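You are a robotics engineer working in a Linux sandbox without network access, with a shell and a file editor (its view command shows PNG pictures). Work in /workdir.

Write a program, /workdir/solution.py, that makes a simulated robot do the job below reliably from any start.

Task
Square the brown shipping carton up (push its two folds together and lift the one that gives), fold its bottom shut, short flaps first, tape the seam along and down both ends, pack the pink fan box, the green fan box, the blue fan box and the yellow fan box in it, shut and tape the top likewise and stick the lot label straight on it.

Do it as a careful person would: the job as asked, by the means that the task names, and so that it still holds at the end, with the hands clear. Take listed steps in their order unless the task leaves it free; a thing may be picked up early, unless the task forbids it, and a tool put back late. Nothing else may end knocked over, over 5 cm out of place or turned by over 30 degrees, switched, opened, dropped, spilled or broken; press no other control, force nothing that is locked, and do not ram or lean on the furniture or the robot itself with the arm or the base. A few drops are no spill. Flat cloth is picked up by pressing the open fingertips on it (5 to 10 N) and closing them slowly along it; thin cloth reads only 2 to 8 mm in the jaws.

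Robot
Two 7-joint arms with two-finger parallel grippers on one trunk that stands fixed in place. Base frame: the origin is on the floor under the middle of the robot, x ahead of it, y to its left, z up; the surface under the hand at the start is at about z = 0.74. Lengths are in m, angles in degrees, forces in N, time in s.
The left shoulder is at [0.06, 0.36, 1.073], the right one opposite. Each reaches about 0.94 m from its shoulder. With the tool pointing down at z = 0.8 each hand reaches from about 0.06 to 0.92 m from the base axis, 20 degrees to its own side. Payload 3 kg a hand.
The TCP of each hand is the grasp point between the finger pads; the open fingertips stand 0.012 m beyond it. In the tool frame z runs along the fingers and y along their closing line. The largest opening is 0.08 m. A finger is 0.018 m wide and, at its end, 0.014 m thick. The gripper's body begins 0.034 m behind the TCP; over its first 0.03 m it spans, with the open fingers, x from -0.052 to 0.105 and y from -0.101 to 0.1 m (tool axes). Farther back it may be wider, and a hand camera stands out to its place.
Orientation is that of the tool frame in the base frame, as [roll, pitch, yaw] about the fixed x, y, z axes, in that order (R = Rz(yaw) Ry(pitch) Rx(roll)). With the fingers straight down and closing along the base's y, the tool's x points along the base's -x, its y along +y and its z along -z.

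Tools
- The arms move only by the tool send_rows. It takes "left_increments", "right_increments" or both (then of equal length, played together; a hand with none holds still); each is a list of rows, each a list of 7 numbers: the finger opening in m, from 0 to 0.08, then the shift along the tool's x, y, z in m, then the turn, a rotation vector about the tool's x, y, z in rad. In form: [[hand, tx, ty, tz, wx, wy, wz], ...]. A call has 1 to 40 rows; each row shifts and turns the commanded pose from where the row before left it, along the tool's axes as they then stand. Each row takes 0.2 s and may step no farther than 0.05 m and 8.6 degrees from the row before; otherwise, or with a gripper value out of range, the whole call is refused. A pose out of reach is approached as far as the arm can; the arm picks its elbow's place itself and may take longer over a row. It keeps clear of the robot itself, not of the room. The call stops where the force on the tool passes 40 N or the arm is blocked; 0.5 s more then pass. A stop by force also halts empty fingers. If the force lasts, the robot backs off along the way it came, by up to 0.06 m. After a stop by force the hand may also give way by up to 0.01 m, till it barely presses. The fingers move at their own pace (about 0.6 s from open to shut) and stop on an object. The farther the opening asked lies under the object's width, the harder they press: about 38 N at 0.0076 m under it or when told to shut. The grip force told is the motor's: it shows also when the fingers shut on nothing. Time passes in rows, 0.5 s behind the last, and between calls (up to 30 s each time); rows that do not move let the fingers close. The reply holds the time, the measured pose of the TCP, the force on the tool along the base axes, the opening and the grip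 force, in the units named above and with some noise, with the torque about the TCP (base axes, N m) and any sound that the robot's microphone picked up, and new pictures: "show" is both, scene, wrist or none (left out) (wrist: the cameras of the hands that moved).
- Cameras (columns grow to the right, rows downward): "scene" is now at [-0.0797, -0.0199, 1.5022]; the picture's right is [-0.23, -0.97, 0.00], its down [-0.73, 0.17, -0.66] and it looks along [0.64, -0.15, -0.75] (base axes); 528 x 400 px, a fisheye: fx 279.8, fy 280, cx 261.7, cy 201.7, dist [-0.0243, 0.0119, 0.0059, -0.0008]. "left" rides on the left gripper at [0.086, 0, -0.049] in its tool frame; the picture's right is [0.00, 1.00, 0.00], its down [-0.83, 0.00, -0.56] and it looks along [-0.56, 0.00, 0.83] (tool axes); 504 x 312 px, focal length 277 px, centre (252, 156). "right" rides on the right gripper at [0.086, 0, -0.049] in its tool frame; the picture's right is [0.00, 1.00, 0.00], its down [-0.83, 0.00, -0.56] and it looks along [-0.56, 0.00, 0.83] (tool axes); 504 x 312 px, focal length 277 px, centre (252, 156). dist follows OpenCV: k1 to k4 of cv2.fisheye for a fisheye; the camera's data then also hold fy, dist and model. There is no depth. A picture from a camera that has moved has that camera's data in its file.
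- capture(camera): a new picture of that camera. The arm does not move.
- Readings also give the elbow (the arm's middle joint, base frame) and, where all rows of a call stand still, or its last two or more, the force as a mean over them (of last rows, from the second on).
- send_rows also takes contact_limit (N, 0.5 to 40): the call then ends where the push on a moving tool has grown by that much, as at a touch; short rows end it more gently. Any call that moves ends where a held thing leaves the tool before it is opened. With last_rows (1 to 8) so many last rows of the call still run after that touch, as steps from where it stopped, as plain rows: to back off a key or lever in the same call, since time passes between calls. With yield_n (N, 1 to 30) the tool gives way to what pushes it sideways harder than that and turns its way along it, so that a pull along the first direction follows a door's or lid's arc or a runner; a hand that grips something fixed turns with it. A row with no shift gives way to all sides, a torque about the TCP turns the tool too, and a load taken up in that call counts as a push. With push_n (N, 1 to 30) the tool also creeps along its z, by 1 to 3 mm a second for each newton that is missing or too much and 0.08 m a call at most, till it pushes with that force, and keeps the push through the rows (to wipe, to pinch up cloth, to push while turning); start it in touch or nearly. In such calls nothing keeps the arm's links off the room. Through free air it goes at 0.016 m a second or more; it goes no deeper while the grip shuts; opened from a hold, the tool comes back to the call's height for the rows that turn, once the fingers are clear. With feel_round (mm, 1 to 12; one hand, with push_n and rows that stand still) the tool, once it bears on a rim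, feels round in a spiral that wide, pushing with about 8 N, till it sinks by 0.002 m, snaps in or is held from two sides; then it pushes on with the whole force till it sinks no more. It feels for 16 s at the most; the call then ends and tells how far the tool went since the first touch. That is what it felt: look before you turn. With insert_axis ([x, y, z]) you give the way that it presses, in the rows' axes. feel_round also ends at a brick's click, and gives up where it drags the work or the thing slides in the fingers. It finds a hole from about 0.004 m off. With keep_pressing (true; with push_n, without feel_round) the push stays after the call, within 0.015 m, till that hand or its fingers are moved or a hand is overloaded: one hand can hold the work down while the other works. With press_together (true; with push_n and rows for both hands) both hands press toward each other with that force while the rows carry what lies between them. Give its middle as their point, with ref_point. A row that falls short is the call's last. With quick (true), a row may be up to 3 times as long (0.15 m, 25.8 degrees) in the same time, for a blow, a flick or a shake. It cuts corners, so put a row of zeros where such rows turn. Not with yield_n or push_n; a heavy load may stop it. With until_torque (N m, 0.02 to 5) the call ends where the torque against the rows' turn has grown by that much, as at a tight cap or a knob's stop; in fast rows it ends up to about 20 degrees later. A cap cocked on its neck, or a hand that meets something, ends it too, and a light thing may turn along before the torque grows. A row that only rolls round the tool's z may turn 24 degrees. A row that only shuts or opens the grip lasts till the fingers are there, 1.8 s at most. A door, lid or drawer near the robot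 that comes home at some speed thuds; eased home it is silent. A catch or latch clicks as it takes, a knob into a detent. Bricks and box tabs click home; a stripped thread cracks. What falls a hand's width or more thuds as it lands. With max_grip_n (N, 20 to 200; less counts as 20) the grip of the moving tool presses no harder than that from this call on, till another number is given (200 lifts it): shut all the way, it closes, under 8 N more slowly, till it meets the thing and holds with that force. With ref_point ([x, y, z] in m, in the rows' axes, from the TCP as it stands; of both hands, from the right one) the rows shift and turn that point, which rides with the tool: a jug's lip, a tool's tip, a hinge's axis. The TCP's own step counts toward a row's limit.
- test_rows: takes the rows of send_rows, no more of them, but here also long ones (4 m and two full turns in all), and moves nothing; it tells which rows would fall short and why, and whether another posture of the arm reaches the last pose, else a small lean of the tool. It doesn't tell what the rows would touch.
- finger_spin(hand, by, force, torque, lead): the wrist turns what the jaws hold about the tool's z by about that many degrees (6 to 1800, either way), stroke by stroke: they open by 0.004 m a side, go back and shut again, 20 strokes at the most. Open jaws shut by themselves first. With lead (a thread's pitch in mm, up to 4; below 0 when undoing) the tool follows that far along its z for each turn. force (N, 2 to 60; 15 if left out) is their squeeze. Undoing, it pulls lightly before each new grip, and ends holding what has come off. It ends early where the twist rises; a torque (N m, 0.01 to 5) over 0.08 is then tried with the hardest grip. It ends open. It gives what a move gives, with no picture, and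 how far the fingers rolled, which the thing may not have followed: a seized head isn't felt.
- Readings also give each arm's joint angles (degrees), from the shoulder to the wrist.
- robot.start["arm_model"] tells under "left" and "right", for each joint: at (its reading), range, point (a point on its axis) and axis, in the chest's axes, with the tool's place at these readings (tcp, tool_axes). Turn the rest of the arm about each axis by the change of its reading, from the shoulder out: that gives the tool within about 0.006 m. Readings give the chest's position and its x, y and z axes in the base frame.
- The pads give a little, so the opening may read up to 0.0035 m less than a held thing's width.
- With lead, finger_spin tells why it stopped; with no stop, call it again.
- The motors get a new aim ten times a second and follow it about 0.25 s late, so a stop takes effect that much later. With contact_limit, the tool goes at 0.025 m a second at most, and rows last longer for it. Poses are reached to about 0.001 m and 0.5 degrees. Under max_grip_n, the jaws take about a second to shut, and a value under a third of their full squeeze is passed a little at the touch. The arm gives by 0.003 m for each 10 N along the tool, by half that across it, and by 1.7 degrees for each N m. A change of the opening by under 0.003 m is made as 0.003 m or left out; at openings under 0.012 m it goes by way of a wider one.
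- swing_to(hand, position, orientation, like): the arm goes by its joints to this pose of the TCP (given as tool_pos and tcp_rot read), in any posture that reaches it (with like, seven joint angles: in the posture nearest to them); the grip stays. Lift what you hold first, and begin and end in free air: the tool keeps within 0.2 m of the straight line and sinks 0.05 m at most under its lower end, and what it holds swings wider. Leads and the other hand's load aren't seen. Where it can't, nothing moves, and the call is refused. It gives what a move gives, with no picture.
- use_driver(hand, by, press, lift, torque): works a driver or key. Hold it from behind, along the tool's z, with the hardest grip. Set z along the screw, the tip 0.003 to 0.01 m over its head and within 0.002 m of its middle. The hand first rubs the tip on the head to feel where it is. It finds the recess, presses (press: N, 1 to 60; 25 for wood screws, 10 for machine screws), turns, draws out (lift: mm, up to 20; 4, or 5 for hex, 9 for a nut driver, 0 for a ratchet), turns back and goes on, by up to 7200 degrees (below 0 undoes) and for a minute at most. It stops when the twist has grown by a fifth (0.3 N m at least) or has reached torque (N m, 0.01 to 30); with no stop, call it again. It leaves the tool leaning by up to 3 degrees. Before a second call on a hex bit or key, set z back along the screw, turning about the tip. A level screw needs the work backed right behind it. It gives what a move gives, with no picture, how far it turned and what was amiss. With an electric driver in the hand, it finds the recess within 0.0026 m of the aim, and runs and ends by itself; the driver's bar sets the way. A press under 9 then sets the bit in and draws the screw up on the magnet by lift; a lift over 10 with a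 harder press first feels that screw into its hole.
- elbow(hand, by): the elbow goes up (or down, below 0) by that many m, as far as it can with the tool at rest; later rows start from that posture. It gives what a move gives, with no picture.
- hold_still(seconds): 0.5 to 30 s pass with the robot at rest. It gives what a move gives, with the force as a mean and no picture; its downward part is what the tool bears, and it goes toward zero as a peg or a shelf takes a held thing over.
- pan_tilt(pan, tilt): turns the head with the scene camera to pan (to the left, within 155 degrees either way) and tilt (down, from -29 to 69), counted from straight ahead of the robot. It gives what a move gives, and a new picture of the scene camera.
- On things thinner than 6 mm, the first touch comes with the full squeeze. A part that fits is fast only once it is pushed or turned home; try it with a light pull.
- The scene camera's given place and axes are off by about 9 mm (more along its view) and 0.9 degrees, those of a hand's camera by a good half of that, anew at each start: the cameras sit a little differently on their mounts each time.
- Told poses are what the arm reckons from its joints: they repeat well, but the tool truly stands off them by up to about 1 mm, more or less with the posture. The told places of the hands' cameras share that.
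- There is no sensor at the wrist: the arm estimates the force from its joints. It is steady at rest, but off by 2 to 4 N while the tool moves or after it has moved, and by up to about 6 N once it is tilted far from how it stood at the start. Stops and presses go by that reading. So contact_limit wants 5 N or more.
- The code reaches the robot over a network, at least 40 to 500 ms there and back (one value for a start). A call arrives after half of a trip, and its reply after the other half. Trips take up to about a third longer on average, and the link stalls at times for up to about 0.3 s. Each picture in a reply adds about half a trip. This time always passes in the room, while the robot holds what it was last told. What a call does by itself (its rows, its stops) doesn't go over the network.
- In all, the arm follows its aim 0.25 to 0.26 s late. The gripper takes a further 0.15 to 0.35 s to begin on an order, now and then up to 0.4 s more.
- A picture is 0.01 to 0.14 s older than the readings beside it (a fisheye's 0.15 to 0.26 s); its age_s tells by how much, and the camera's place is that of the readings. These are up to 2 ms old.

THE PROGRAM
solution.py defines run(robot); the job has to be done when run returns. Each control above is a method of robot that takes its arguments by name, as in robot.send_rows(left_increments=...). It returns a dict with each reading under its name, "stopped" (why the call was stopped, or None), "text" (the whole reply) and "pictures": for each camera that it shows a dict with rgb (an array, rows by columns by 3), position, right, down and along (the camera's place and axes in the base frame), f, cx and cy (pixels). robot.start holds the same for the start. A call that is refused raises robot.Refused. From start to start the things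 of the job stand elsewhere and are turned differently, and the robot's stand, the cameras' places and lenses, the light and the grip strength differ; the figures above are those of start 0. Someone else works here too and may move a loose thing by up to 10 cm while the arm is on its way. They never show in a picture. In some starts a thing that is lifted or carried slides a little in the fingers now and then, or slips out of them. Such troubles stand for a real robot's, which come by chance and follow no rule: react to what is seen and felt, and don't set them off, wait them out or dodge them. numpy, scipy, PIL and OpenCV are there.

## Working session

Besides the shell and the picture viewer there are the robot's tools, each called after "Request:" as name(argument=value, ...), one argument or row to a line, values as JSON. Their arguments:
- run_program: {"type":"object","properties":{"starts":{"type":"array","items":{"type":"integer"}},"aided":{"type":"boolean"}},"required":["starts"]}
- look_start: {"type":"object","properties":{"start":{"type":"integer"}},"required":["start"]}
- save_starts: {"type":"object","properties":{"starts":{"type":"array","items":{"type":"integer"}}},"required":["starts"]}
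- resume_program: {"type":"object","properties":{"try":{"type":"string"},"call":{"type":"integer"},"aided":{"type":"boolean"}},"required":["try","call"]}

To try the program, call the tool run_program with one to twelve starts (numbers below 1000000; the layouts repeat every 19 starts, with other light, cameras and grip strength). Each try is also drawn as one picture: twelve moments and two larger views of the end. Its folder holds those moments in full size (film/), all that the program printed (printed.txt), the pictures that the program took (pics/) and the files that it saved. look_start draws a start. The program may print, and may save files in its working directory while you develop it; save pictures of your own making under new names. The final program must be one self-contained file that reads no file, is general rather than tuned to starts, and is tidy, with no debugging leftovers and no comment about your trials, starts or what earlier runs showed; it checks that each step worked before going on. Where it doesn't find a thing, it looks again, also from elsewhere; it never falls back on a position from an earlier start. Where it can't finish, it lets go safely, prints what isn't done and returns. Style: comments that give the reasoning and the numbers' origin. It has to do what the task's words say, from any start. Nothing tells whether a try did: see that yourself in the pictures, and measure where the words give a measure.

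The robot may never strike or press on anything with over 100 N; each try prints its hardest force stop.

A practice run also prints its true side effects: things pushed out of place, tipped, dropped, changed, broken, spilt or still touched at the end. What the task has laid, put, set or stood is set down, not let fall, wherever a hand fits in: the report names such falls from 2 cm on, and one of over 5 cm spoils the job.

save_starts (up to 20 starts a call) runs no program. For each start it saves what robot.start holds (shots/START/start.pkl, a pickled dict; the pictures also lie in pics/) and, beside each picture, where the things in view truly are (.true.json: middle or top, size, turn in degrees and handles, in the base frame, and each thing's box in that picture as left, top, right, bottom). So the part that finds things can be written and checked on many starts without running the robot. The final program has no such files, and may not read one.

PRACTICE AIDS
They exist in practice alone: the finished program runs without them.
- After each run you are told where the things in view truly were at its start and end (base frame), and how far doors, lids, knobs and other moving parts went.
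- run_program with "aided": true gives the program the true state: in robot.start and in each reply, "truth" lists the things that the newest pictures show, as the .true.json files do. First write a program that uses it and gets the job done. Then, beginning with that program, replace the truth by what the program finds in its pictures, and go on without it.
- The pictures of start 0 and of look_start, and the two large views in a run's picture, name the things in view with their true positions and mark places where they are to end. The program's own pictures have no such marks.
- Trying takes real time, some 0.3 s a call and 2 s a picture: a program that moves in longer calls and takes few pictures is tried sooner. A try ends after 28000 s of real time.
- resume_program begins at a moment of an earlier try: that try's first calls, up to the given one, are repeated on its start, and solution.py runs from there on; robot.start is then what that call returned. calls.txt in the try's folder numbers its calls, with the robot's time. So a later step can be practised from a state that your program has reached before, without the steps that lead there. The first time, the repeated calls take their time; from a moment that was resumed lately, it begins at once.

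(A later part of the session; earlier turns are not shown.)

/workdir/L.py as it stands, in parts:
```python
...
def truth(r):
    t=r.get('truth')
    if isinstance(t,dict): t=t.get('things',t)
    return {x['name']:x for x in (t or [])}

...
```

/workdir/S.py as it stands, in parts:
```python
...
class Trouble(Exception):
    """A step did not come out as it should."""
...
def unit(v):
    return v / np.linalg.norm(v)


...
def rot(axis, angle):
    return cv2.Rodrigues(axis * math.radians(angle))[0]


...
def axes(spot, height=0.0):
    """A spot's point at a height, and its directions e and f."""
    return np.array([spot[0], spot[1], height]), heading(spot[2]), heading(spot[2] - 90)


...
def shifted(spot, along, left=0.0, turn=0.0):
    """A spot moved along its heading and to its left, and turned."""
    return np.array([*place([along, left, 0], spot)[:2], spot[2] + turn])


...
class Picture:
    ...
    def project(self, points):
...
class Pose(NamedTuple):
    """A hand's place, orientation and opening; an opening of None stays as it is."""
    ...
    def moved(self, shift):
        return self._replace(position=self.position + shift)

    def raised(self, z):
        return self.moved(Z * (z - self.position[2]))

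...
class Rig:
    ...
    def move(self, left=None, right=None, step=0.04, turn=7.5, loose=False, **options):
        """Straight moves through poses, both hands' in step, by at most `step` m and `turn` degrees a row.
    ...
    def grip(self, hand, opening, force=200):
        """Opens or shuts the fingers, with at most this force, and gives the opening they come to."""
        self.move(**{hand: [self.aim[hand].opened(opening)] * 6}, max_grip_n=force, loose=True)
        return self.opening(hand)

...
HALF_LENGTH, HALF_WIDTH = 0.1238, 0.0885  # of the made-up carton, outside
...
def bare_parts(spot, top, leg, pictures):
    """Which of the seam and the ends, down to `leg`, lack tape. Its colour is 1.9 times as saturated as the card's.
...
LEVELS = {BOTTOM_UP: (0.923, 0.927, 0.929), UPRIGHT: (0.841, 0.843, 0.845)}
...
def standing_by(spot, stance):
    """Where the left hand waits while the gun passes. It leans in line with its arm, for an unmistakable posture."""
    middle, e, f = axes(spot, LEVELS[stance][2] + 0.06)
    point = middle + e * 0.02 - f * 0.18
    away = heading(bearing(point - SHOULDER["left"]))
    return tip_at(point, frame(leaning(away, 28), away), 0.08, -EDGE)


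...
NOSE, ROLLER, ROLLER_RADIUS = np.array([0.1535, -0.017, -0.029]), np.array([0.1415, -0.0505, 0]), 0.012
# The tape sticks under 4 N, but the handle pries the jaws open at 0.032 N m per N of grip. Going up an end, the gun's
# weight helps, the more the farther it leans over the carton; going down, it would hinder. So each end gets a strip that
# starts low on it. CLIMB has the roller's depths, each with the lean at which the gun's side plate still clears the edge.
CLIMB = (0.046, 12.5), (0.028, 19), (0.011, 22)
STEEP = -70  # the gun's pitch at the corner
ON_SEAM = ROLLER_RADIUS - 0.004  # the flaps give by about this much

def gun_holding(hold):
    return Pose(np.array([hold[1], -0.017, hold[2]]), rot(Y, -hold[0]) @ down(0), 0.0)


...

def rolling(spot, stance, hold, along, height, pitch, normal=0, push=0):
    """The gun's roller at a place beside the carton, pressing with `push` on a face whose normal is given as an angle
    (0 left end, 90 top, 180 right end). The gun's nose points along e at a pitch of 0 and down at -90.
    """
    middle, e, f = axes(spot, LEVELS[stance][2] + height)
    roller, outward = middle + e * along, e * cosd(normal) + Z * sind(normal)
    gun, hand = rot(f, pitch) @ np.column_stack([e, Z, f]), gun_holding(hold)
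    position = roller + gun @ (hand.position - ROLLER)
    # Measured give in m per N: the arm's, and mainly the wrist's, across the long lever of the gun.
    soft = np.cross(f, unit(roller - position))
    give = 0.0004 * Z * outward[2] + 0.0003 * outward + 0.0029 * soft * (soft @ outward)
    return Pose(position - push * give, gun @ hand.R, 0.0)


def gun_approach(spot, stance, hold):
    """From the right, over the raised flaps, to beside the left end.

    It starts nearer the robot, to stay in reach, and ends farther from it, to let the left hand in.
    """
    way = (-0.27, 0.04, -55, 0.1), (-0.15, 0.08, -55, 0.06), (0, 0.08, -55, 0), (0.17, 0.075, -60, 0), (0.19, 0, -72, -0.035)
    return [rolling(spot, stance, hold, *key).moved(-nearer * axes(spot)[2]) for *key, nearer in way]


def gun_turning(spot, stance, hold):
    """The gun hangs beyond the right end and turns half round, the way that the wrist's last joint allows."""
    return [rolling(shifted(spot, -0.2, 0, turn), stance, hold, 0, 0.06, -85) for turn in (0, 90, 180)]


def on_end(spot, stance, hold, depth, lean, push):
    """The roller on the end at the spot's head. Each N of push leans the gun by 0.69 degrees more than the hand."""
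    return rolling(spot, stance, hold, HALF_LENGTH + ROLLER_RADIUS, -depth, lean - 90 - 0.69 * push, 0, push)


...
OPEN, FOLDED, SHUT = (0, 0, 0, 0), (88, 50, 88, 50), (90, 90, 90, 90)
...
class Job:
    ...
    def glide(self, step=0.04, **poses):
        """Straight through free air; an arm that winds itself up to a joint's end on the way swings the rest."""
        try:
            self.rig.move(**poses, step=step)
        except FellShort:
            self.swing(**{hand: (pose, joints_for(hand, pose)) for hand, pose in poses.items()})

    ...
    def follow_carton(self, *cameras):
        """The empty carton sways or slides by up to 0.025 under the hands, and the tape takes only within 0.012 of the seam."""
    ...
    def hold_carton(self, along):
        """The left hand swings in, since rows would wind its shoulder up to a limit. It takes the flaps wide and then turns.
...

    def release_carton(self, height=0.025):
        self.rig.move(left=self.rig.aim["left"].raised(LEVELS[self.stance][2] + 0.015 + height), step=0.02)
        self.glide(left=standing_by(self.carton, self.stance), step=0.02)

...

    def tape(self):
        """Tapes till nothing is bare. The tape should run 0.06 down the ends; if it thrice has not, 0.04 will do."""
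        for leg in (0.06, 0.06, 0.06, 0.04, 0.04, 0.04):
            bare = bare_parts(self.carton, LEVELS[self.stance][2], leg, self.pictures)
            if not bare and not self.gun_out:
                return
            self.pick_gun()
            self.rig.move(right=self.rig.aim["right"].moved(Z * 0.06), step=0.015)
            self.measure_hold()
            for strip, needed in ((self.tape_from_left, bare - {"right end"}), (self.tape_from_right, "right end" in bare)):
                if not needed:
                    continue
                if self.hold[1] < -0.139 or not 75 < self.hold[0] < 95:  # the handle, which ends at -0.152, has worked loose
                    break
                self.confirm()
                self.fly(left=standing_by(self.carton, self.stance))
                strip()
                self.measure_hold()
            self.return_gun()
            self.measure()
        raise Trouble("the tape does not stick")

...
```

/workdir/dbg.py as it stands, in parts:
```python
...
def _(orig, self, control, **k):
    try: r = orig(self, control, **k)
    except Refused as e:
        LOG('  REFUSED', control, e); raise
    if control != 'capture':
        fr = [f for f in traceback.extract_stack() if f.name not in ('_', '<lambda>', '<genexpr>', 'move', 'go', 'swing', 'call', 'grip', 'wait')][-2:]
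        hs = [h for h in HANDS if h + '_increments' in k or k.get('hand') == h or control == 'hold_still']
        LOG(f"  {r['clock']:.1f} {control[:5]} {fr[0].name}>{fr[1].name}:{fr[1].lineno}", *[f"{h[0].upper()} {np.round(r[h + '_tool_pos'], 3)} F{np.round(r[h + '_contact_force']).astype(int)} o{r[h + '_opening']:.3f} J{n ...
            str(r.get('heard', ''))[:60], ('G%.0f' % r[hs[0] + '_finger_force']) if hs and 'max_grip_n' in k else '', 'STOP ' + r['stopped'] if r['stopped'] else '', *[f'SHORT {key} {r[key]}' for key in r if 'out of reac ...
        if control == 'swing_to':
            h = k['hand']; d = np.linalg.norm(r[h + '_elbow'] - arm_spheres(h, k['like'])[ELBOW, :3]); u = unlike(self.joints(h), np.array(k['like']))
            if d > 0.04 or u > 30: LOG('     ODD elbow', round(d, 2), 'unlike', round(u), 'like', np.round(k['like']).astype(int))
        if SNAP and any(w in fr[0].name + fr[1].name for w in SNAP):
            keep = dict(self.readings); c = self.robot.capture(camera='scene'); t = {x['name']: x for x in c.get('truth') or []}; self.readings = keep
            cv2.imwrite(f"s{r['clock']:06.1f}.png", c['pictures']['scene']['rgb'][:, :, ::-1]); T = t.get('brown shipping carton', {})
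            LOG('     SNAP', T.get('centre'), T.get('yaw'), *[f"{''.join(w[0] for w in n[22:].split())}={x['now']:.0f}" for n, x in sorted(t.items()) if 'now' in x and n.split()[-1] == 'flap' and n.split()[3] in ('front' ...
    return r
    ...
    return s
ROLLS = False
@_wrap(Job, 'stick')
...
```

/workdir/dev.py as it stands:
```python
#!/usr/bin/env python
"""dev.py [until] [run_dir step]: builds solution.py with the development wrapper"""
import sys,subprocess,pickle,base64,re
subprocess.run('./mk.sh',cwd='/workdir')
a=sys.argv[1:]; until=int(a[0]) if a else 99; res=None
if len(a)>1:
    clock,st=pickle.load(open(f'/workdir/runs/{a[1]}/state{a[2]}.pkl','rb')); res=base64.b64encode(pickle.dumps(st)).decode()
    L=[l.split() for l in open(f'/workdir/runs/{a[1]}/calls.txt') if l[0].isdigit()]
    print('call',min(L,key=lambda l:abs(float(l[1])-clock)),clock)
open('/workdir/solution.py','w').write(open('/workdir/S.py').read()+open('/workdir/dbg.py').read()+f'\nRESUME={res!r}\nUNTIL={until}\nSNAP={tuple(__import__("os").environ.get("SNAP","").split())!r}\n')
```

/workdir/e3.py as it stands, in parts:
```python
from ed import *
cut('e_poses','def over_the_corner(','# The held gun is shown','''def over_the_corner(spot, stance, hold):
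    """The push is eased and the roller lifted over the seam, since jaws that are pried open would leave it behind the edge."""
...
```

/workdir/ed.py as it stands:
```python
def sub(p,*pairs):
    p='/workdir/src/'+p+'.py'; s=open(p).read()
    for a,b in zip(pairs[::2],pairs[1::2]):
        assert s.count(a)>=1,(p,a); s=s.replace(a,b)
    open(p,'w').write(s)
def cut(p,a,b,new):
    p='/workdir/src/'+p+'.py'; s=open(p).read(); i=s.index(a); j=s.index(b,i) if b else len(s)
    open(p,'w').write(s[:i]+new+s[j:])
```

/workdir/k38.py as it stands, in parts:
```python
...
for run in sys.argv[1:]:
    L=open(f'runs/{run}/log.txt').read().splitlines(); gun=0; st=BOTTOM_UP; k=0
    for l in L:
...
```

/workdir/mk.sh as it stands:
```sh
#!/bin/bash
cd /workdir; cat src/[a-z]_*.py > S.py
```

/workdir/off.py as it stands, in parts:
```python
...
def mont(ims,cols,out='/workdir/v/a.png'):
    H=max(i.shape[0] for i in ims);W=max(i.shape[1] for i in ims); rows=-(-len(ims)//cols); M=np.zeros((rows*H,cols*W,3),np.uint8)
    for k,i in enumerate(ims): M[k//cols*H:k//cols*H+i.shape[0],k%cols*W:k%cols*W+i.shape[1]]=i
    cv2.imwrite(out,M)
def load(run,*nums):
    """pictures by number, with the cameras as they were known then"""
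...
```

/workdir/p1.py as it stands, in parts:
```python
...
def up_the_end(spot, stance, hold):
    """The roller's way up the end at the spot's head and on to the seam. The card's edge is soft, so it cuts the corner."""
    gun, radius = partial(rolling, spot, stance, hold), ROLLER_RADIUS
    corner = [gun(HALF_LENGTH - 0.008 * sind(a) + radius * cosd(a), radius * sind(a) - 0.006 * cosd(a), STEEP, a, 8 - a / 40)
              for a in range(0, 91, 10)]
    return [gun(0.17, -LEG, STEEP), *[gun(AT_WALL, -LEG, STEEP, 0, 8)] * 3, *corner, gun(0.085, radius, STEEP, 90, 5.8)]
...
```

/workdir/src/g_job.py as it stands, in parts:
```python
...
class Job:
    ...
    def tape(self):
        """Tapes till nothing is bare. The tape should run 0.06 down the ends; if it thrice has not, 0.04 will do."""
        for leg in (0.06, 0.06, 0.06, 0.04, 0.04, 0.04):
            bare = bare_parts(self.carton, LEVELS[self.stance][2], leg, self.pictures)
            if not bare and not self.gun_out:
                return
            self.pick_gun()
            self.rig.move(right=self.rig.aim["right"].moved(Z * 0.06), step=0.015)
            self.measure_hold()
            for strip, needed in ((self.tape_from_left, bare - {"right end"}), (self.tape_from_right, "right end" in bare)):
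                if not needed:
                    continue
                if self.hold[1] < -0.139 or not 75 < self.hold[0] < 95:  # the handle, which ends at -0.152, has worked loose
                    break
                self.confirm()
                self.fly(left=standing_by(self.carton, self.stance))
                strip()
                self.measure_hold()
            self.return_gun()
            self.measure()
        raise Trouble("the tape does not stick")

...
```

```bash
cd /workdir; cat > e4.py <<'E'
from ed import *
cut('e_poses','# The tape sticks under 4 N','STEEP = -70','''# The tape sticks under 4 N, but the handle pries the jaws open at 0.032 N m per N of grip. Going up an end, the gun's
# weight helps, the more the farther it leans over the carton; going down, it would hinder. So each end gets a strip that
# starts low on it. CLIMB has the roller's depths, the leans at which the gun's side plate clears the edge, and shares of
# the angle by which the hand turns against the gun. That keeps growing, as pried jaws press only while they open.
CLIMB = (0.051, 11, 0.3), (0.051, 11, 0.5), (0.042, 13.5, 0.7), (0.035, 16, 0.82), (0.025, 19.5, 0.9), (0.008, 21, 1)
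''')
cut('e_poses','def rolling(','def gun_approach','''def rolling(spot, stance, hold, along, height, pitch, push=0):
    """The gun's roller at a place by the seam, pressing down with `push`. At a pitch of 0 its nose points along e."""
    middle, e, f = axes(spot, LEVELS[stance][2] + height)
    gun, hand = rot(f, pitch) @ np.column_stack([e, Z, f]), gun_holding(hold)
    lever = gun @ (ROLLER - hand.position)
    # Measured give in m per N: the arm's and the card's, and the wrist's across the long lever of the gun.
    soft = np.cross(f, unit(lever))
    return Pose(middle + e * along - lever - push * (0.0007 * Z + 0.0029 * soft * soft[2]), gun @ hand.R, 0.0)


''')
cut('e_poses','def on_end(','# The held gun is shown','''def up_the_end(spot, stance, hold, grip):
    """The roller's way up the end at the spot's head, which gives by 0.003, and over the seam.

    4 N take 3 degrees of the wrist's give, and a grip of 22 N has to be pried by 12 degrees more. At the top the push is
    eased and the roller lifted, since pried jaws would leave it behind the edge.
    """
    gun, most = partial(rolling, spot, stance, hold), np.interp(grip, (22, 36), (17, 9))
    path = []
    for depth, lean, share in (*CLIMB, (*CLIMB[-1][:2], 0)):
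        pose = gun(HALF_LENGTH + ROLLER_RADIUS - 0.003, -depth, lean - 90)
        path.append(pose._replace(R=rot(axes(spot)[2], -most * share) @ pose.R))
    return [*path, gun(0.137, 0.012, STEEP), gun(0.128, 0.026, STEEP), gun(0.11, 0.026, STEEP)]


''')
cut('g_job','    def release_carton(','    def tape(self)','''    def release_carton(self, height=0.02):
        """Straight towards the robot at first, which keeps the hand's camera 0.02 from the gun."""
        lifted = self.rig.aim["left"].raised(LEVELS[self.stance][2] + 0.015 + height)
        self.rig.move(left=[lifted, lifted.moved(Z * 0.005 - axes(self.carton)[2] * 0.13)], step=0.02)
        self.glide(left=standing_by(self.carton, self.stance), step=0.02)

    def start_strip(self, turn, held_at):
        """The left hand holds the flaps and the carton while the roller climbs an end and comes down on the seam.

        The climb works the handle out of the jaws by up to 0.015, so the roller is lowered till tape is heard coming off.
        """
        rig, hold = self.rig, self.hold
        self.hold_carton(held_at)
        spot = shifted(self.carton, 0, 0, turn)
        rig.move(right=rolling(spot, self.stance, hold, 0.17, -0.05, -83), step=0.008)
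        rig.move(right=up_the_end(spot, self.stance, hold, rig.readings["right_finger_force"]), step=0.003, turn=2)
        for slide in np.arange(0.017, -0.008, -0.003):
            self.hold = hold - np.array([0, slide, 0])
            rig.move(right=rolling(spot, self.stance, self.hold, 0.11, ON_SEAM, STEEP, 4), step=0.004)
            if "rip" in rig.readings["heard"]:
                return self.release_carton()
        self.hold = hold
        raise Trouble("the tape does not stick")

    def tape_from_left(self):
        """Up the left end and along the seam; lifting the gun then tears the tape on its blade."""
        rig = self.rig
        rig.move(right=gun_approach(self.carton, self.stance, self.hold), step=0.03)
        self.start_strip(0, -0.075)
        self.follow_carton("right")
        gun, way = partial(rolling, self.carton, self.stance, self.hold), np.linspace((0.105, STEEP), (-0.115, -55), 10)
        rig.move(right=[gun(along, ON_SEAM, pitch, 5.8) for along, pitch in way], step=0.008)
        rig.move(right=gun(-0.17, 0.08, -55), step=0.008)
        self.flaps = SHUT

    def tape_from_right(self):
        """Up the right end and lapped over the first strip."""
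        rig, turning = self.rig, gun_turning(self.carton, self.stance, self.hold)
        rig.move(right=[*turning, rolling(shifted(self.carton, 0, 0, 180), self.stance, self.hold, 0.18, 0, -80)], step=0.02)
        self.start_strip(180, 0.06)
        gun = partial(rolling, shifted(self.carton, 0, 0, 180), self.stance, self.hold)
        rig.move(right=[gun(0.105, ON_SEAM, STEEP, 5.8), gun(0.08, ON_SEAM, STEEP, 5.8), gun(0.085, 0.1, STEEP)], step=0.008)
        rig.move(right=turning[::-1], step=0.02)

''')
E
python e4.py; python - <<'E'
s=open('/workdir/dbg.py').read(); s=s[:s.index('ROLLS = False')]; s=s.replace("str(r.get('heard', ''))[:60]","str(r.get('heard', ''))[:90]"); open('/workdir/dbg.py','w').write(s)
E
grep -n "rolling(" src/*.py | cut -c1-140; ./mk.sh; ./dev.py 6 085_start19 5
```

```text
src/e_poses.py:195:def rolling(spot, stance, hold, along, height, pitch, push=0):
src/e_poses.py:211:    return [rolling(spot, stance, hold, *key).moved(-nearer * axes(spot)[2]) for *key, nearer in way]
src/e_poses.py:216:    return [rolling(shifted(spot, -0.2, 0, turn), stance, hold, 0, 0.06, -85) for turn in (0, 90, 180)]
src/e_poses.py:236:           "right": rolling((0.36, -0.2, 90), BOTTOM_UP, NOMINAL_HOLD, -0.06, 0.11, -55)}
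src/f_plan.py:127:        yield "right", rolling(work, stance, NOMINAL_HOLD, -0.114, ON_SEAM, -55)
src/g_job.py:598:        rig.move(right=rolling(spot, self.stance, hold, 0.17, -0.05, -83), step=0.008)
src/g_job.py:602:            rig.move(right=rolling(spot, self.stance, self.hold, 0.11, ON_SEAM, STEEP, 4), step=0.004)
src/g_job.py:622:        rig.move(right=[*turning, rolling(shifted(self.carton, 0, 0, 180), self.stance, self.hold, 0.18, 0, -80)], step=0.0
call ['137', '319.7', 's', 'send_rows'] 319.7
```

Request:
resume_program(
  try="085_start19",
  call=137,
  aided=true,
)

```text
start 19: the program ran to its end; ended at 819 s after 211 calls; force stops 0; side effects: none; picture: runs/099_start19/film.png
truly, at the start (base frame, m): brown shipping carton middle [0.519, -0.296, 0.742], turned -88.0 degrees; pink fan box middle [0.613, -0.118, 0.759], turned -167.0 degrees; brown shipping carton inside top [0.474, -0.298, 0.828], turned -88.0 degrees; green fan box middle [0.51, -0.023, 0.759], turned 9.0 degrees; blue fan box middle [0.646, 0.09, 0.759], turned 178.0 degrees; yellow fan box middle [0.855, 0.087, 0.759], turned -49.0 degrees; lot label middle [0.762, -0.162, 0.815], turned -75.0 degrees; brown shipping carton back wall middle [0.526, -0.466, 0.752], turned to 178.0 degrees (shut 90.0, open 0.0); brown shipping carton back top flap middle [0.62, -0.462, 0.752], turned to 0.0 degrees (shut 90.0, open 0.0); brown shipping carton front top flap middle [0.612, -0.292, 0.742], turned to 0.0 degrees (shut 90.0, open 0.0); brown shipping carton left top flap middle [0.607, -0.257, 0.749], turned to 0.0 degrees (shut 90.0, open 0.0); brown shipping carton left wall middle [0.517, -0.261, 0.749], turned to 2.0 degrees (shut 90.0, open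 0.0); brown shipping carton back bottom flap middle [0.432, -0.47, 0.752], turned to 0.0 degrees (shut 90.0, open 0.0); brown shipping carton front bottom flap middle [0.425, -0.3, 0.742], turned to 0.0 degrees (shut 90.0, open 0.0); brown shipping carton left bottom flap middle [0.427, -0.265, 0.749], turned to 0.0 degrees (shut 90.0, open 0.0); label feeder middle [0.787, -0.156, 0.777], turned -75.0 degrees
truly, at the end (base frame, m): brown shipping carton middle [0.445, -0.167, 0.876], turned -111.0 degrees; pink fan box middle [0.599, 0.199, 0.759], turned -180.0 degrees; brown shipping carton inside top [0.526, -0.199, 0.921], turned -111.0 degrees; green fan box middle [0.479, 0.052, 0.759], turned 90.0 degrees; blue fan box middle [0.646, 0.09, 0.759], turned 178.0 degrees; yellow fan box middle [0.855, 0.087, 0.759], turned -49.0 degrees; lot label middle [0.762, -0.162, 0.815], turned -75.0 degrees; brown shipping carton left bottom flap middle [0.554, -0.126, 0.922], turned to 92.0 degrees (shut 90.0, open 0.0); brown shipping carton right bottom flap middle [0.498, -0.273, 0.922], turned to 92.1 degrees (shut 90.0, open 0.0); brown shipping carton left wall middle [0.57, -0.086, 0.876], turned to 89.1 degrees (shut 90.0, open 0.0); brown shipping carton right wall middle [0.482, -0.314, 0.876], turned to 89.1 degrees (shut 90.0, open 0.0); brown shipping carton front bottom flap middle [0.486, -0.183, 0.927], turned to 90.4 degrees (shut 90.0, open 0.0); brown shipping carton back bottom flap middle [0.566, -0.217, 0.927], turned to 90.4 degrees (shut 90.0, open 0.0); brown shipping carton back wall middle [0.607, -0.232, 0.876], turned to 90.9 degrees (shut 90.0, open 0.0); brown shipping carton left top flap middle [0.57, -0.086, 0.787], turned to 0.0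 degrees (shut 90.0, open 0.0); brown shipping carton right top flap middle [0.482, -0.313, 0.787], turned to -0.0 degrees (shut 90.0, open 0.0)
truly, parts that move: brown shipping carton back wall turns from 90 (shut) to 0 (open) degrees: 178 at the start, 90.9 to 178 on the way, 90.9 at the end; brown shipping carton back top flap turns from 90 (shut) to 0 (open) degrees: 0 at the start, 0 to 0.9 on the way, 0.9 at the end; brown shipping carton front top flap turns from 90 (shut) to 0 (open) degrees: 0 at the start, 0 to 10.6 on the way, 2 at the end; brown shipping carton left top flap turns from 90 (shut) to 0 (open) degrees: 0 at the start, 0 to 0 on the way, 0 at the end; brown shipping carton left wall turns from 90 (shut) to 0 (open) degrees: 2 at the start, 2 to 89.1 on the way, 89.1 at the end; brown shipping carton back bottom flap turns from 90 (shut) to 0 (open) degrees: 0 at the start, 0 to 90.4 on the way, 90.4 at the end; brown shipping carton front bottom flap turns from 90 (shut) to 0 (open) degrees: 0 at the start, 0 to 90.4 on the way, 90.4 at the end; brown shipping carton left bottom flap turns from 90 (shut) to 0 (open) degrees: 0 at the start, 0 to 92.3 on the way, 92 at the end
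all steps done 818.8
```

```bash
cd /workdir; cat > lt.sh <<'E'
#!/bin/bash
grep "rip\|snap\|thud\|FIT gun ..p..._l\|LETGO\|STOP\|TROUBLE" runs/$1*/log.txt | sed 's/ J\[[^]]*\]//g; s/send_ //; s/ R \[[^]]*\]//; s/| true.*TRUEHOLD/T/' | cut -c1-${2:-130}
E
chmod +x lt.sh; ./lt.sh 099; grep "start_strip:" runs/099*/log.txt | awk '{print $3}' | uniq -c | awk '{printf "%s×%s ",$1,$2}' | sed 's/tape_from_//g; s/>start_strip//g'
```

```text
FIT gun ['p004_l'] [89.2268 -0.1307  0.0014] m0.58 n70 T 89.1 -0.1302 0.0011
  379.2 start_strip>hold_carton:1887 L [ 0.51  -0.269  0.944] F[ 1 -2 14] o0.080   
  382.2 tape_from_left>start_strip:1904 F[ 0 -1 -2] o0.022   
  390.8 tape_from_left>start_strip:1905 F[ 1  4 -4] o0.027 rip, rip  
  397.8 tape_from_left>start_strip:1905 F[ 0  0 -3] o0.022   
  399.1 tape_from_left>start_strip:1908 F[ 0  0 -3] o0.022   
  399.9 tape_from_left>start_strip:1908 F[ 0  0 -3] o0.022   
  400.7 tape_from_left>start_strip:1908 F[0 0 1] o0.022 rip  
  403.1 start_strip>release_carton:1893 L [ 0.39  -0.219  0.97 ] F[-1  0 -2] o0.080   
  414.0 tape>tape_from_left:1921 F[1 1 3] o0.022 rip, rip, rip, rip, rip  
  415.9 tape>tape_from_left:1921 F[1 0 4] o0.022 rip  
  418.9 tape>tape_from_left:1922 F[ 0  1 -4] o0.022 snap  
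FIT gun ['p009_l'] [88.6185 -0.1364  0.0027] m0.72 n88 T 89.2 -0.1375 0.0015
  456.0 start_strip>hold_carton:1887 L [ 0.548 -0.14   0.944] F[ 1  5 20] o0.080   
  458.5 tape_from_right>start_strip:1904 F[-1  1 -2] o0.022   
  467.1 tape_from_right>start_strip:1905 F[-1 -4 -4] o0.027 rip, rip  
  474.3 tape_from_right>start_strip:1905 F[ 0  1 -2] o0.022 rip  
  475.6 tape_from_right>start_strip:1908 F[ 0  1 -3] o0.022   
  476.4 tape_from_right>start_strip:1908 F[0 1 0] o0.022   
  477.2 tape_from_right>start_strip:1908 F[1 1 6] o0.022 rip  
  479.6 start_strip>release_carton:1893 L [ 0.428 -0.091  0.97 ] F[ 0  0 -1] o0.080   
  485.5 tape>tape_from_right:1931 F[ 1  0 -2] o0.022 rip, snap  
FIT gun ['p013_l'] [88.574  -0.1423  0.0029] m0.78 n96 T 88.8 -0.1428 0.0021
FIT gun ['p021_l'] [87.515  -0.1306  0.0024] m0.58 n70 T 88.0 -0.1302 0.0009
  596.2 start_strip>hold_carton:1887 L [ 0.5   -0.271  0.944] F[ 0  1 14] o0.080   
  599.1 tape_from_left>start_strip:1904 F[ 0  1 -3] o0.022   
  607.8 tape_from_left>start_strip:1905 F[ 1  5 -4] o0.027 rip, rip  
  614.8 tape_from_left>start_strip:1905 F[ 0  1 -3] o0.022   
  616.0 tape_from_left>start_strip:1908 F[ 0  1 -3] o0.022   
  616.8 tape_from_left>start_strip:1908 F[-1  0 -3] o0.022   
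  617.6 tape_from_left>start_strip:1908 F[-1  0 -1] o0.022   
  618.5 tape_from_left>start_strip:1908 F[-2 -1  6] o0.022 rip  
  620.9 start_strip>release_carton:1893 L [ 0.38  -0.223  0.97 ] F[-1  0 -3] o0.080   
  631.6 tape>tape_from_left:1921 F[0 1 3] o0.022 rip, rip, rip, rip, rip  
  633.4 tape>tape_from_left:1921 F[-1  2  3] o0.022 rip  
  636.5 tape>tape_from_left:1922 F[-1  1 -5] o0.022 snap  
FIT gun ['p026_l'] [87.3906 -0.1388  0.002 ] m0.50 n62 T 88.1 -0.1381 0.0008
FIT gun ['p034_l'] [92.6775 -0.1315  0.0015] m0.69 n76 T 93.1 -0.1320 0.0007
  739.3 start_strip>hold_carton:1887 L [ 0.5   -0.269  0.944] F[ 1  2 16] o0.080   
  742.2 tape_from_left>start_strip:1904 F[ 0  0 -4] o0.022   
  750.8 tape_from_left>start_strip:1905 F[ 2  6 -4] o0.027 rip  
  757.9 tape_from_left>start_strip:1905 F[ 0  0 -4] o0.022 rip  
  759.1 tape_from_left>start_strip:1908 F[ 0  0 -4] o0.022   
  759.9 tape_from_left>start_strip:1908 F[ 0  0 -4] o0.022   
  760.7 tape_from_left>start_strip:1908 F[ 0 -2  3] o0.022 rip  
  763.1 start_strip>release_carton:1893 L [ 0.379 -0.22   0.97 ] F[ 0  1 -2] o0.080   
  773.8 tape>tape_from_left:1921 F[0 2 2] o0.022 rip, rip, rip, rip, rip  
  775.9 tape>tape_from_left:1921 F[0 3 4] o0.022 rip  
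  778.9 tape>tape_from_left:1922 F[ 0  1 -3] o0.022 snap  
FIT gun ['p039_l'] [91.7075 -0.139   0.0018] m0.53 n67 T 92.1 -0.1391 0.0011
1×left:1904 2×left:1905 3×left:1908 1×right:1904 2×right:1905 3×right:1908 1×left:1904 2×left:1905 4×left:1908 1×left:1904 2×left:1905 3×left:1908 
```

```bash
cd /workdir; cat > k62.py <<'E'
from off import *
import sys,re
run=glob.glob(f'runs/{sys.argv[1]}*')[0].split('/')[1]; ims=[]
for l in open(f'runs/{run}/log.txt'):
    m=re.match(r"FIT card \['p(\d+)_s', 'p(\d+)_l', 'p(\d+)_r'\] \[([^\]]*)\]",l)
    if not m: continue
    v=np.array(m[4].split(),float)
    if len(v)<8 or min(v[5::2])<80: continue
    ps=load(run,*map(int,m.groups()[:3])); T=ps[0].truth.get('brown shipping carton') or {'centre':[0,0,0]}
    top=0.929 if T['centre'][2]>0.85 else 0.845
    if abs(T.get('tilt',90)-90)>20: continue
    print(m[1],top,bare_parts(v[:3],top,0.06,ps),bare_parts(v[:3],top,0.04,ps))
    mid,e,f=axes(v[:3],top)
    for p,side in ((ps[1],1),(ps[2],-1)):
        d,a=np.meshgrid(np.arange(-0.005,0.085,0.0008),np.arange(-0.06,0.06,0.0008),indexing='ij')
        pts=mid+side*e*HALF_LENGTH-Z*d[...,None]+f*a[...,None]
        im=cv2.remap(p.data['rgb'][:,:,::-1].copy(),np.float32(p.project(pts)),None,cv2.INTER_LINEAR)
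        for dd in (0.02,0.04,0.06): im[int((dd+0.005)/0.0008),:12]=255
        cv2.putText(im,m[1]+'LR'[side<0],(100,105),0,0.45,(255,255,255),1); ims.append(im)
mont(ims,8)
E
python k62.py 099
```

```text
014 0.929 {'left end'} set()
027 0.929 {'left end'} set()
040 0.929 set() set()
```

View /workdir/v/a.png

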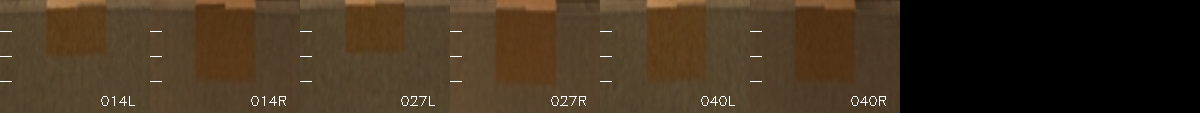

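```bash
cd /workdir; python - <<'E'
from ed import *
sub('e_poses','CLIMB = (0.051, 11, 0.3), (0.051, 11, 0.5), (0.042, 13.5, 0.7), (0.035, 16, 0.82), (0.025, 19.5, 0.9), (0.008, 21, 1)','CLIMB = (0.051, 11.5, 0.3), (0.051, 11.5, 0.55), (0.042, 14.3, 0.8), (0.035, 16.8, 0.9), (0.025, 20, 0.95), (0.008, 21, 1)')
sub('g_job','(0.06, 0.06, 0.06, 0.04, 0.04, 0.04)','(0.06,) * 5 + (0.04,) * 3')
sub('g_job','if it thrice has not','if after five goes it does not')
E
sed -n 403,482p src/g_job.py; for s in 21 35; do grep "^STEP\|LETGO\|TROUBLE" runs/085_start$s/log.txt | cut -c1-150 | tail -n +4; done; grep -A14 "^STEP 3" runs/085_start35/log.txt | grep FIT | cut -c1-260
```

```text
    # ------------------------------------------------------------ flaps

    def fold_short_flaps(self):
        """A flap springs back by about 49 degrees, so each is held at 136, deep in the empty carton."""
        def keys(*pairs):
            return both(on_short_flap, *[(self.carton, *pair) for pair in pairs])

        self.fly(**keys((-0.02, 0.17), (-0.015, 0.1)))
        self.confirm()
        self.rig.move(**keys((-0.015, 0.07), (0, 0.07), (0.025, 0.063), (0.045, 0.048), (0.057, 0.025), (0.06, 0.002)), step=0.008)
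        deep = (0.06, -0.03), (0.05, -0.033), (0.042, -0.036), (0.036, -0.038)
        self.rig.move(**keys(*deep), step=0.004)
        self.rig.wait(12)
        self.rig.move(**keys(*deep[-2::-1], (0.06, 0.01)), step=0.006)
        self.rig.move(**keys((0.06, 0.06), (0.03, 0.15)))
        self.flaps = (85, 0, 85, 0)
        self.measure()
        if min(self.flaps[::2]) < 60:
            raise Trouble("a short flap has not stayed down")

    def long_flap_path(self, side, *keys):
        return [on_long_flap(side, self.carton, self.stance, *key) for key in keys]

    def fly_over_long_flaps(self, angles):
        """Each hand comes from its own end to above its long flap, which stands at an angle."""
        poses = {hand: on_long_flap(SIDE[hand], self.carton, self.stance, angle, off=0.02) for hand, angle in zip(HANDS, angles)}
        self.fly(**{hand: pose.moved(Z * 0.16 + heading(self.carton[2]) * 0.12 * SIDE[hand]) for hand, pose in poses.items()})
        return {hand: [pose.moved(Z * 0.1), pose] for hand, pose in poses.items()}

    def release_long_flaps(self):
        """After a while under the fingers the flaps stay at about 50 degrees, low enough for one hand to press both."""
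        self.rig.wait(10)
        _, e, f = axes(self.carton)
        self.rig.move(**{hand: [self.rig.aim[hand].moved(Z * 0.1 - f * 0.03 * side + e * out * side) for out in (0, 0.12)]
                         for hand, side in SIDE.items()}, step=0.015)
        self.flaps = FOLDED
        self.measure()
        if min(self.flaps[::2]) < 60 or min(self.flaps[1::2]) < 40:
            raise Trouble("the flaps have not stayed folded")

    def fold_long_flaps(self):
        for hand, descent in self.fly_over_long_flaps((0, 0)).items():
            self.rig.move(**{hand: descent})
        keys = [(angle,) for angle in range(0, 61, 10)] + [(angle, 0.047) for angle in (66, 75, 84)]
        self.rig.move(**{hand: self.long_flap_path(side, *keys) for hand, side in SIDE.items()}, step=0.008)
        self.release_long_flaps()

    def fold_short_top_flaps(self):
        """The boxes leave no room to overbend the short flaps. So one finger of each hand holds its short flap down
        while the other draws the far long flap over both; that flap then keeps them down.
        """
        rig = self.rig

        def corners(*keys):
            return both(at_corner, *[(self.carton, *key) for key in keys])

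        self.fly(**corners((-0.08, 0.2, 0.023, -25), (-0.03, 0.1, 0.023, -25), (-0.015, 0.05, 0.023, -25)))
        self.confirm()
        short = (0, 0.05), (0.02, 0.045), (0.024, 0.03), (0.024, 0.01), (0.024, -0.008)
        rig.move(**corners(*[(*pair, 0.023, -25) for pair in short]), step=0.005)
        rig.move(**corners(*[(0.024, -0.008, 0.023, -25 - 18 * min(1, 2 * share), 0.08 - 0.06 * share)
                             for share in np.linspace(0, 1, 16)[1:]]), loose=True)
        # The far finger, 0.034 from the near one's back, now stays put on its flap while the near one slips out.
        height, across = 0.034 * sind(43) - 0.008, 0.034 * cosd(43) + 0.023
        rig.move(**corners(*[(0.024, height, across, -43 + 36 * min(1, 1.6 * share), 0.02 + 0.044 * share, True)
                             for share in np.linspace(0, 1, 13)[1:]]), loose=True)
        rig.move(**corners((0.024, 0.004, across - 0.003, -7, 0.064, True)), step=0.003, loose=True)
        rig.wait(6)
        away = (0.024, 0.03, 0.055), (0, 0.08, 0.06), (-0.05, 0.15, 0.05), (-0.08, 0.22, 0.05)
        rig.move(**corners(*[(*key, -7, 0.064, True) for key in away]), step=0.01, loose=True)
        self.flaps = (88, 0, 88, 49)
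        self.measure()
        if min(self.flaps[::2]) < 60 or self.flaps[3] < 35:
            raise Trouble("the short flaps have not stayed down")

    def fold_long_top_flaps(self):
        """The right hand presses the far flap home and so holds the carton against the push on the near one."""
        rig, descents = self.rig, self.fly_over_long_flaps((0, 30))
        rig.move(right=descents["right"])
        rig.move(right=self.long_flap_path(-1, (35,), (50,), (60,), (66, 0.05), (75, 0.05), (85, 0.05), (90, 0.05, -0.006)), step=0.008)
STEP 2 stand it bottom up 231.4 cpu 10 carton [ 0.6486 -0.3518 86.0222] work [ 0.578 -0.14  85.   ]
STEP 3 fold the short bottom flaps 276.5 cpu 10 carton [ 0.582  -0.1392 85.0743] work [ 0.578 -0.14  85.   ]
LETGO <run_path>.Trouble: a short flap has not stayed down ['fold_short_flaps:1705']
LETGO <run_path>.Trouble: a short flap has not stayed down ['fold_short_flaps:1705']
LETGO <run_path>.Trouble: a short flap has not stayed down ['fold_short_flaps:1705']
STEP 4 fold the long bottom flaps 490.6 cpu 13 carton [ 0.584  -0.1401 85.4217] work [ 0.578 -0.14  85.   ]
STEP 5 tape the bottom 532.4 cpu 13 carton [ 0.584  -0.1388 85.3168] work [ 0.578 -0.14  85.   ]
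STEP 6 lay it on its side 711.9 cpu 15 carton [ 0.5805 -0.1383 85.4885] work [ 0.578 -0.14  85.   ]
STEP 7 stand it upright 756.5 cpu 15 carton [ 0.6187 -0.1453 84.923 ] work [ 0.578 -0.14  85.   ]
STEP 8 pack the pink fan box 803.1 cpu 16 carton [ 0.5854 -0.1396 82.789 ] work [ 0.578 -0.14  85.   ]
STEP 9 pack the green fan box 871.8 cpu 17 carton [ 0.5859 -0.1399 82.5945] work [ 0.578 -0.14  85.   ]
LETGO <run_path>.Trouble: the green fan box could not be picked up ['pack:1928', 'pick_box:1514']
LETGO <run_path>.Trouble: the green fan box could not be picked up ['pack:1928', 'pick_box:1514']
LETGO <run_path>.Trouble: the green fan box could not be picked up ['pack:1928', 'pick_box:1514']
LETGO <run_path>.Trouble: the green fan box could not be picked up ['pack:1928', 'pick_box:1514']
TROUBLE the green fan box could not be picked up
STEP 2 stand it bottom up 351.7 cpu 16 carton [ 0.42   -0.1697 99.8659] work [ 0.428 -0.2   90.   ]
STEP 3 fold the short bottom flaps 396.7 cpu 17 carton [ 0.4332 -0.201  89.7404] work [ 0.428 -0.2   90.   ]
LETGO <run_path>.Trouble: a short flap has not stayed down ['fold_short_flaps:1705']
STEP 4 fold the long bottom flaps 497.6 cpu 19 carton [ 0.4342 -0.2012 89.6407] work [ 0.428 -0.2   90.   ]
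STEP 5 tape the bottom 540.7 cpu 19 carton [ 0.4352 -0.1969 89.2685] work [ 0.428 -0.2   90.   ]
LETGO <run_path>.FellShort: a move ended early (left hand out of reach, approached as far as the arm can) ['tape:1901', 'fly:1373', 'move:528']
LETGO <run_path>.FellShort: a move ended early (left hand out of reach, approached as far as the arm can) ['tape:1901', 'fly:1373', 'move:528']
LETGO <run_path>.FellShort: a move ended early (left hand out of reach, approached as far as the arm can) ['tape:1901', 'fly:1373', 'move:528']
LETGO <run_path>.FellShort: a move ended early (left hand out of reach, approached as far as the arm can) ['tape:1901', 'fly:1373', 'move:528']
TROUBLE a move ended early (left hand out of reach, approached as far as the arm can)
FIT card ['p038_s'] [ 0.4339 -0.201  89.9535  0.0342  4.1471 -2.1466  1.8586  3.8925] m0.88 n179 | true [0.342, -0.201, 0.876] -90.0 90 bbf=0.4 btf=0.0 bw=89.4 fbf=0.2 ftf=0.0 lbf=0.1 ltf=0.3 lw=90.6 rbf=-0.0 rtf=-0.0 rw=90.6
FIT card ['p039_s', 'p040_l', 'p041_r'] [ 0.4287 -0.199  89.5958  2.074  57.6457  1.6871 85.0313 -0.659 ] m0.74 n507 | true [0.344, -0.201, 0.876] -90.0 90 bbf=0.4 btf=0.0 bw=89.8 fbf=0.2 ftf=0.0 lbf=91.5 ltf=0.3 lw=90.2 rbf=92.5 rtf=-0.0 rw=90.2
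```

```bash
cd /workdir; sed -n '/^STEP 9/,/LETGO/p' runs/085_start21/log.txt | sed 's/ J\[[^]]*\]//g' | grep -v "fly:\|glide" | cut -c1-200 | head -16; sed -n 195,279p src/g_job.py; grep -n "    def packed" -A27 src/g_job.py
```

```text
STEP 9 pack the green fan box 871.8 cpu 17 carton [ 0.5859 -0.1399 82.5945] work [ 0.578 -0.14  85.   ]
FIT green ['p083_s'] [ 0.5103  0.1372 90.1399] m0.80 n51 | true [0.51, 0.137, 0.759] -90.0 0 
FIT blue ['p083_s'] [  0.6261   0.2059 140.7592] m0.88 n50 | true [0.627, 0.206, 0.759] -40.0 0 
FIT yellow ['p083_s'] [  0.8376   0.186  130.7009] m0.89 n51 | true [0.84, 0.186, 0.759] -49.0 0 
  889.6 send_ pack>pick_box:1500 L [0.51  0.154 0.9  ] F[0 0 1] o0.066   
FIT green ['p084_l'] [ 0.5101  0.1364 90.051 ] m1.00 n39 | true [0.51, 0.137, 0.759] -90.0 0 
  892.2 send_ pack>pick_box:1500 L [0.509 0.154 0.815] F[0 0 2] o0.066   
FIT green ['p085_l'] [ 0.5095  0.1155 90.0415] m0.71 n24 | true [0.51, 0.137, 0.759] -90.0 0 
  900.9 send_ pack>pick_box:1500 L [0.51  0.134 0.9  ] F[ 0 -1  1] o0.066   
FIT green ['p086_l'] [ 0.5101  0.138  90.0378] m0.98 n57 | true [0.51, 0.137, 0.759] -90.0 0 
  909.0 send_ pack>pick_box:1500 L [0.51  0.156 0.9  ] F[0 0 0] o0.066   
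FIT green ['p087_l'] [ 0.5102  0.1361 90.0153] m1.00 n40 | true [0.51, 0.137, 0.759] -90.0 0 
  911.5 send_ pack>pick_box:1500 L [0.511 0.154 0.816] F[1 0 2] o0.066   
FIT green ['p088_l'] [ 0.51    0.0698 89.9346] m0.82 n18 | true [0.51, 0.137, 0.759] -90.0 0 
  924.0 send_ pack>pick_box:1500 L [0.51  0.052 0.9  ] F[0 1 1] o0.066   
FIT green ['p089_l'] [ 0.5095  0.1375 89.9794] m1.00 n21 | true [0.51, 0.137, 0.759] -90.0 0 
    def fixed_blocks(self):
        """What has to stay where it is."""
        return feeder_blocks(self.label) + leaflet_blocks(self.leaflet) + gun_blocks(self.gun)

    def blocks_around(self, colour):
        """All that lies on the table but one box."""
        others = [box_block(spot) for other, spot in self.boxes.items() if other != colour]
        return self.fixed_blocks() + others + [carton_block(self.carton, self.stance)]

    def pick_box(self, colour, choose):
        """Grips a fan box as `choose(spot)` says, looking at it from above and again just before the fingers go round it."""
        rig = self.rig
        for _ in range(6):
            grip = choose(self.boxes[colour])
            self.fly(left=on_box(self.boxes[colour], grip).raised(0.9))
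            for z in (0.9, 0.815):
                spot = self.boxes[colour]
                rig.move(left=[on_box(spot, grip).raised(rig.aim["left"].position[2]), on_box(spot, grip).raised(z)])
                box = lying(colour, FAN_BOX, spot)
                seen = self.refit(box, "left")
                self.boxes[colour] = aligned((box if seen else self.locate_box(colour)).spot, spot)
                if not seen or apart(self.boxes[colour], spot) > 0.012:
                    break
            else:
                pose = on_box(self.boxes[colour], grip)
                with contextlib.suppress(Touched):
                    rig.move(left=[pose.raised(0.81), pose], step=0.005, contact_limit=10)
                    if 0.033 < rig.grip("left", 0, 20) < 0.049:  # the box is 0.045 wide, or 0.038 on its side
                        self.put_back = partial(self.return_box, self.boxes[colour], grip)
                        return grip
                    rig.grip("left", pose.opening)
        raise Trouble(f"the {colour} fan box could not be picked up")

    def carry_box(self, pose):
        """Takes the box to a pose, level with it or higher, and turning the way that the wrist's last joint allows."""
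        rig = self.rig
        height = max(pose.position[2], rig.aim["left"].position[2])
        upward = [rig.aim["left"].raised(0.87)] if rig.aim["left"].position[2] < 0.87 else []
        rig.move(left=[*upward, within_reach("left", rig.aim["left"].raised(height))], step=0.02)
        start, over = rig.aim["left"], within_reach("left", pose.raised(height))
        change = joints_for("left", pose) - rig.joints("left")
        middle = between(start, over, 0.5)._replace(R=rot(Z, (change[6] - change[0] - change[2]) / 2) @ start.R)
        rig.move(left=[way.opened(0) for way in (middle, over, pose)], step=0.03)
        if rig.opening("left") < 0.03:
            raise Dropped("the box has slipped out")

    def set_box_down(self, spot, grip):
        pose = on_box(spot, grip)
        self.carry_box(pose.raised(0.87))
        self.rig.move(left=pose.opened(0).raised(0.83))
        with contextlib.suppress(Touched):  # a box that has slid in the fingers meets the table sooner
            self.rig.move(left=pose.opened(0), step=0.005, contact_limit=8)
        self.rig.grip("left", pose.opening)
        self.put_back = None
        self.rise("left")

    def return_box(self, spot, grip):
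        """From anywhere, the carton included."""
        if self.rig.opening("left") > 0.03:
            self.rise("left", to=1.0)
            self.set_box_down(spot, grip)

    def slide_box(self, colour):
        """Draws a box out of a tight place with a fingertip on its top."""
        pose, shift = plan_slide(self.boxes[colour], self.table, self.blocks_around(colour))
        self.fly(left=[pose.raised(0.9), pose.moved(Z * 0.02)])
        self.rig.move(left=[pose, pose.moved(shift), pose.moved(shift + Z * 0.02)], step=0.005)

    def move_box(self, colour, taken):
        """Works towards a box lying clear of the spheres `taken`, where it is easy to pick up for packing."""
        blocks, goals = self.blocks_around(colour), []

        def choose(spot):
            grip = plan_grip(spot, OTHER_GRIPS, blocks)
            goals.append(plan_box_place(spot, grip, taken, self.table, blocks))
            return grip

        try:
            grip = self.pick_box(colour, choose)
            self.set_box_down(goals[-1], grip)
        except NoRoom:
            self.slide_box(colour)
        except Dropped:  # it is then looked for with the others
            self.put_back = None

652:    def packed(self):
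653-        """The colours that the left hand sees inside the carton, from above it."""
654-        self.fly(left=inside(self.carton, 1.02, 0, opening=0.08))
655-        picture = self.rig.picture("left")
656-        floor = grid(self.carton, np.arange(-0.115, 0.116, 0.005), np.arange(-0.08, 0.081, 0.005), 0.785)
657-        # A box's top covers 230 of these points; print and shadows take up to half of them.
658-        return [colour for colour in BOX_COLOURS if picture.sample(picture.mask(colour) * picture.clear, floor).sum() > 40]
659-
660-    def pack(self, colour):
661-        """The first two boxes go to the ends, the others between them."""
662-        if colour not in self.boxes:
663-            return
664-        for _ in range(6):
665-            self.locate_boxes()
666-            try:
667-                grip = self.pick_box(colour, lambda spot: plan_grip(spot, PACKING_GRIPS, self.blocks_around(colour)))
668-                self.lay_in(colour, grip, *PLACES[-len(self.boxes)])
669-            except NoRoom:
670-                self.move_box(colour, rims(self.carton_shape().quads()))
671-                continue
672-            except Dropped:  # it may still have fallen into the carton
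673-                self.put_back = None
674-            if colour in self.packed():
675-                del self.boxes[colour]
676-                return self.measure()
677-        raise Trouble(f"the {colour} fan box could not be packed")
678-
679-    def lay_in(self, colour, grip, side, along, pushed_to):
```

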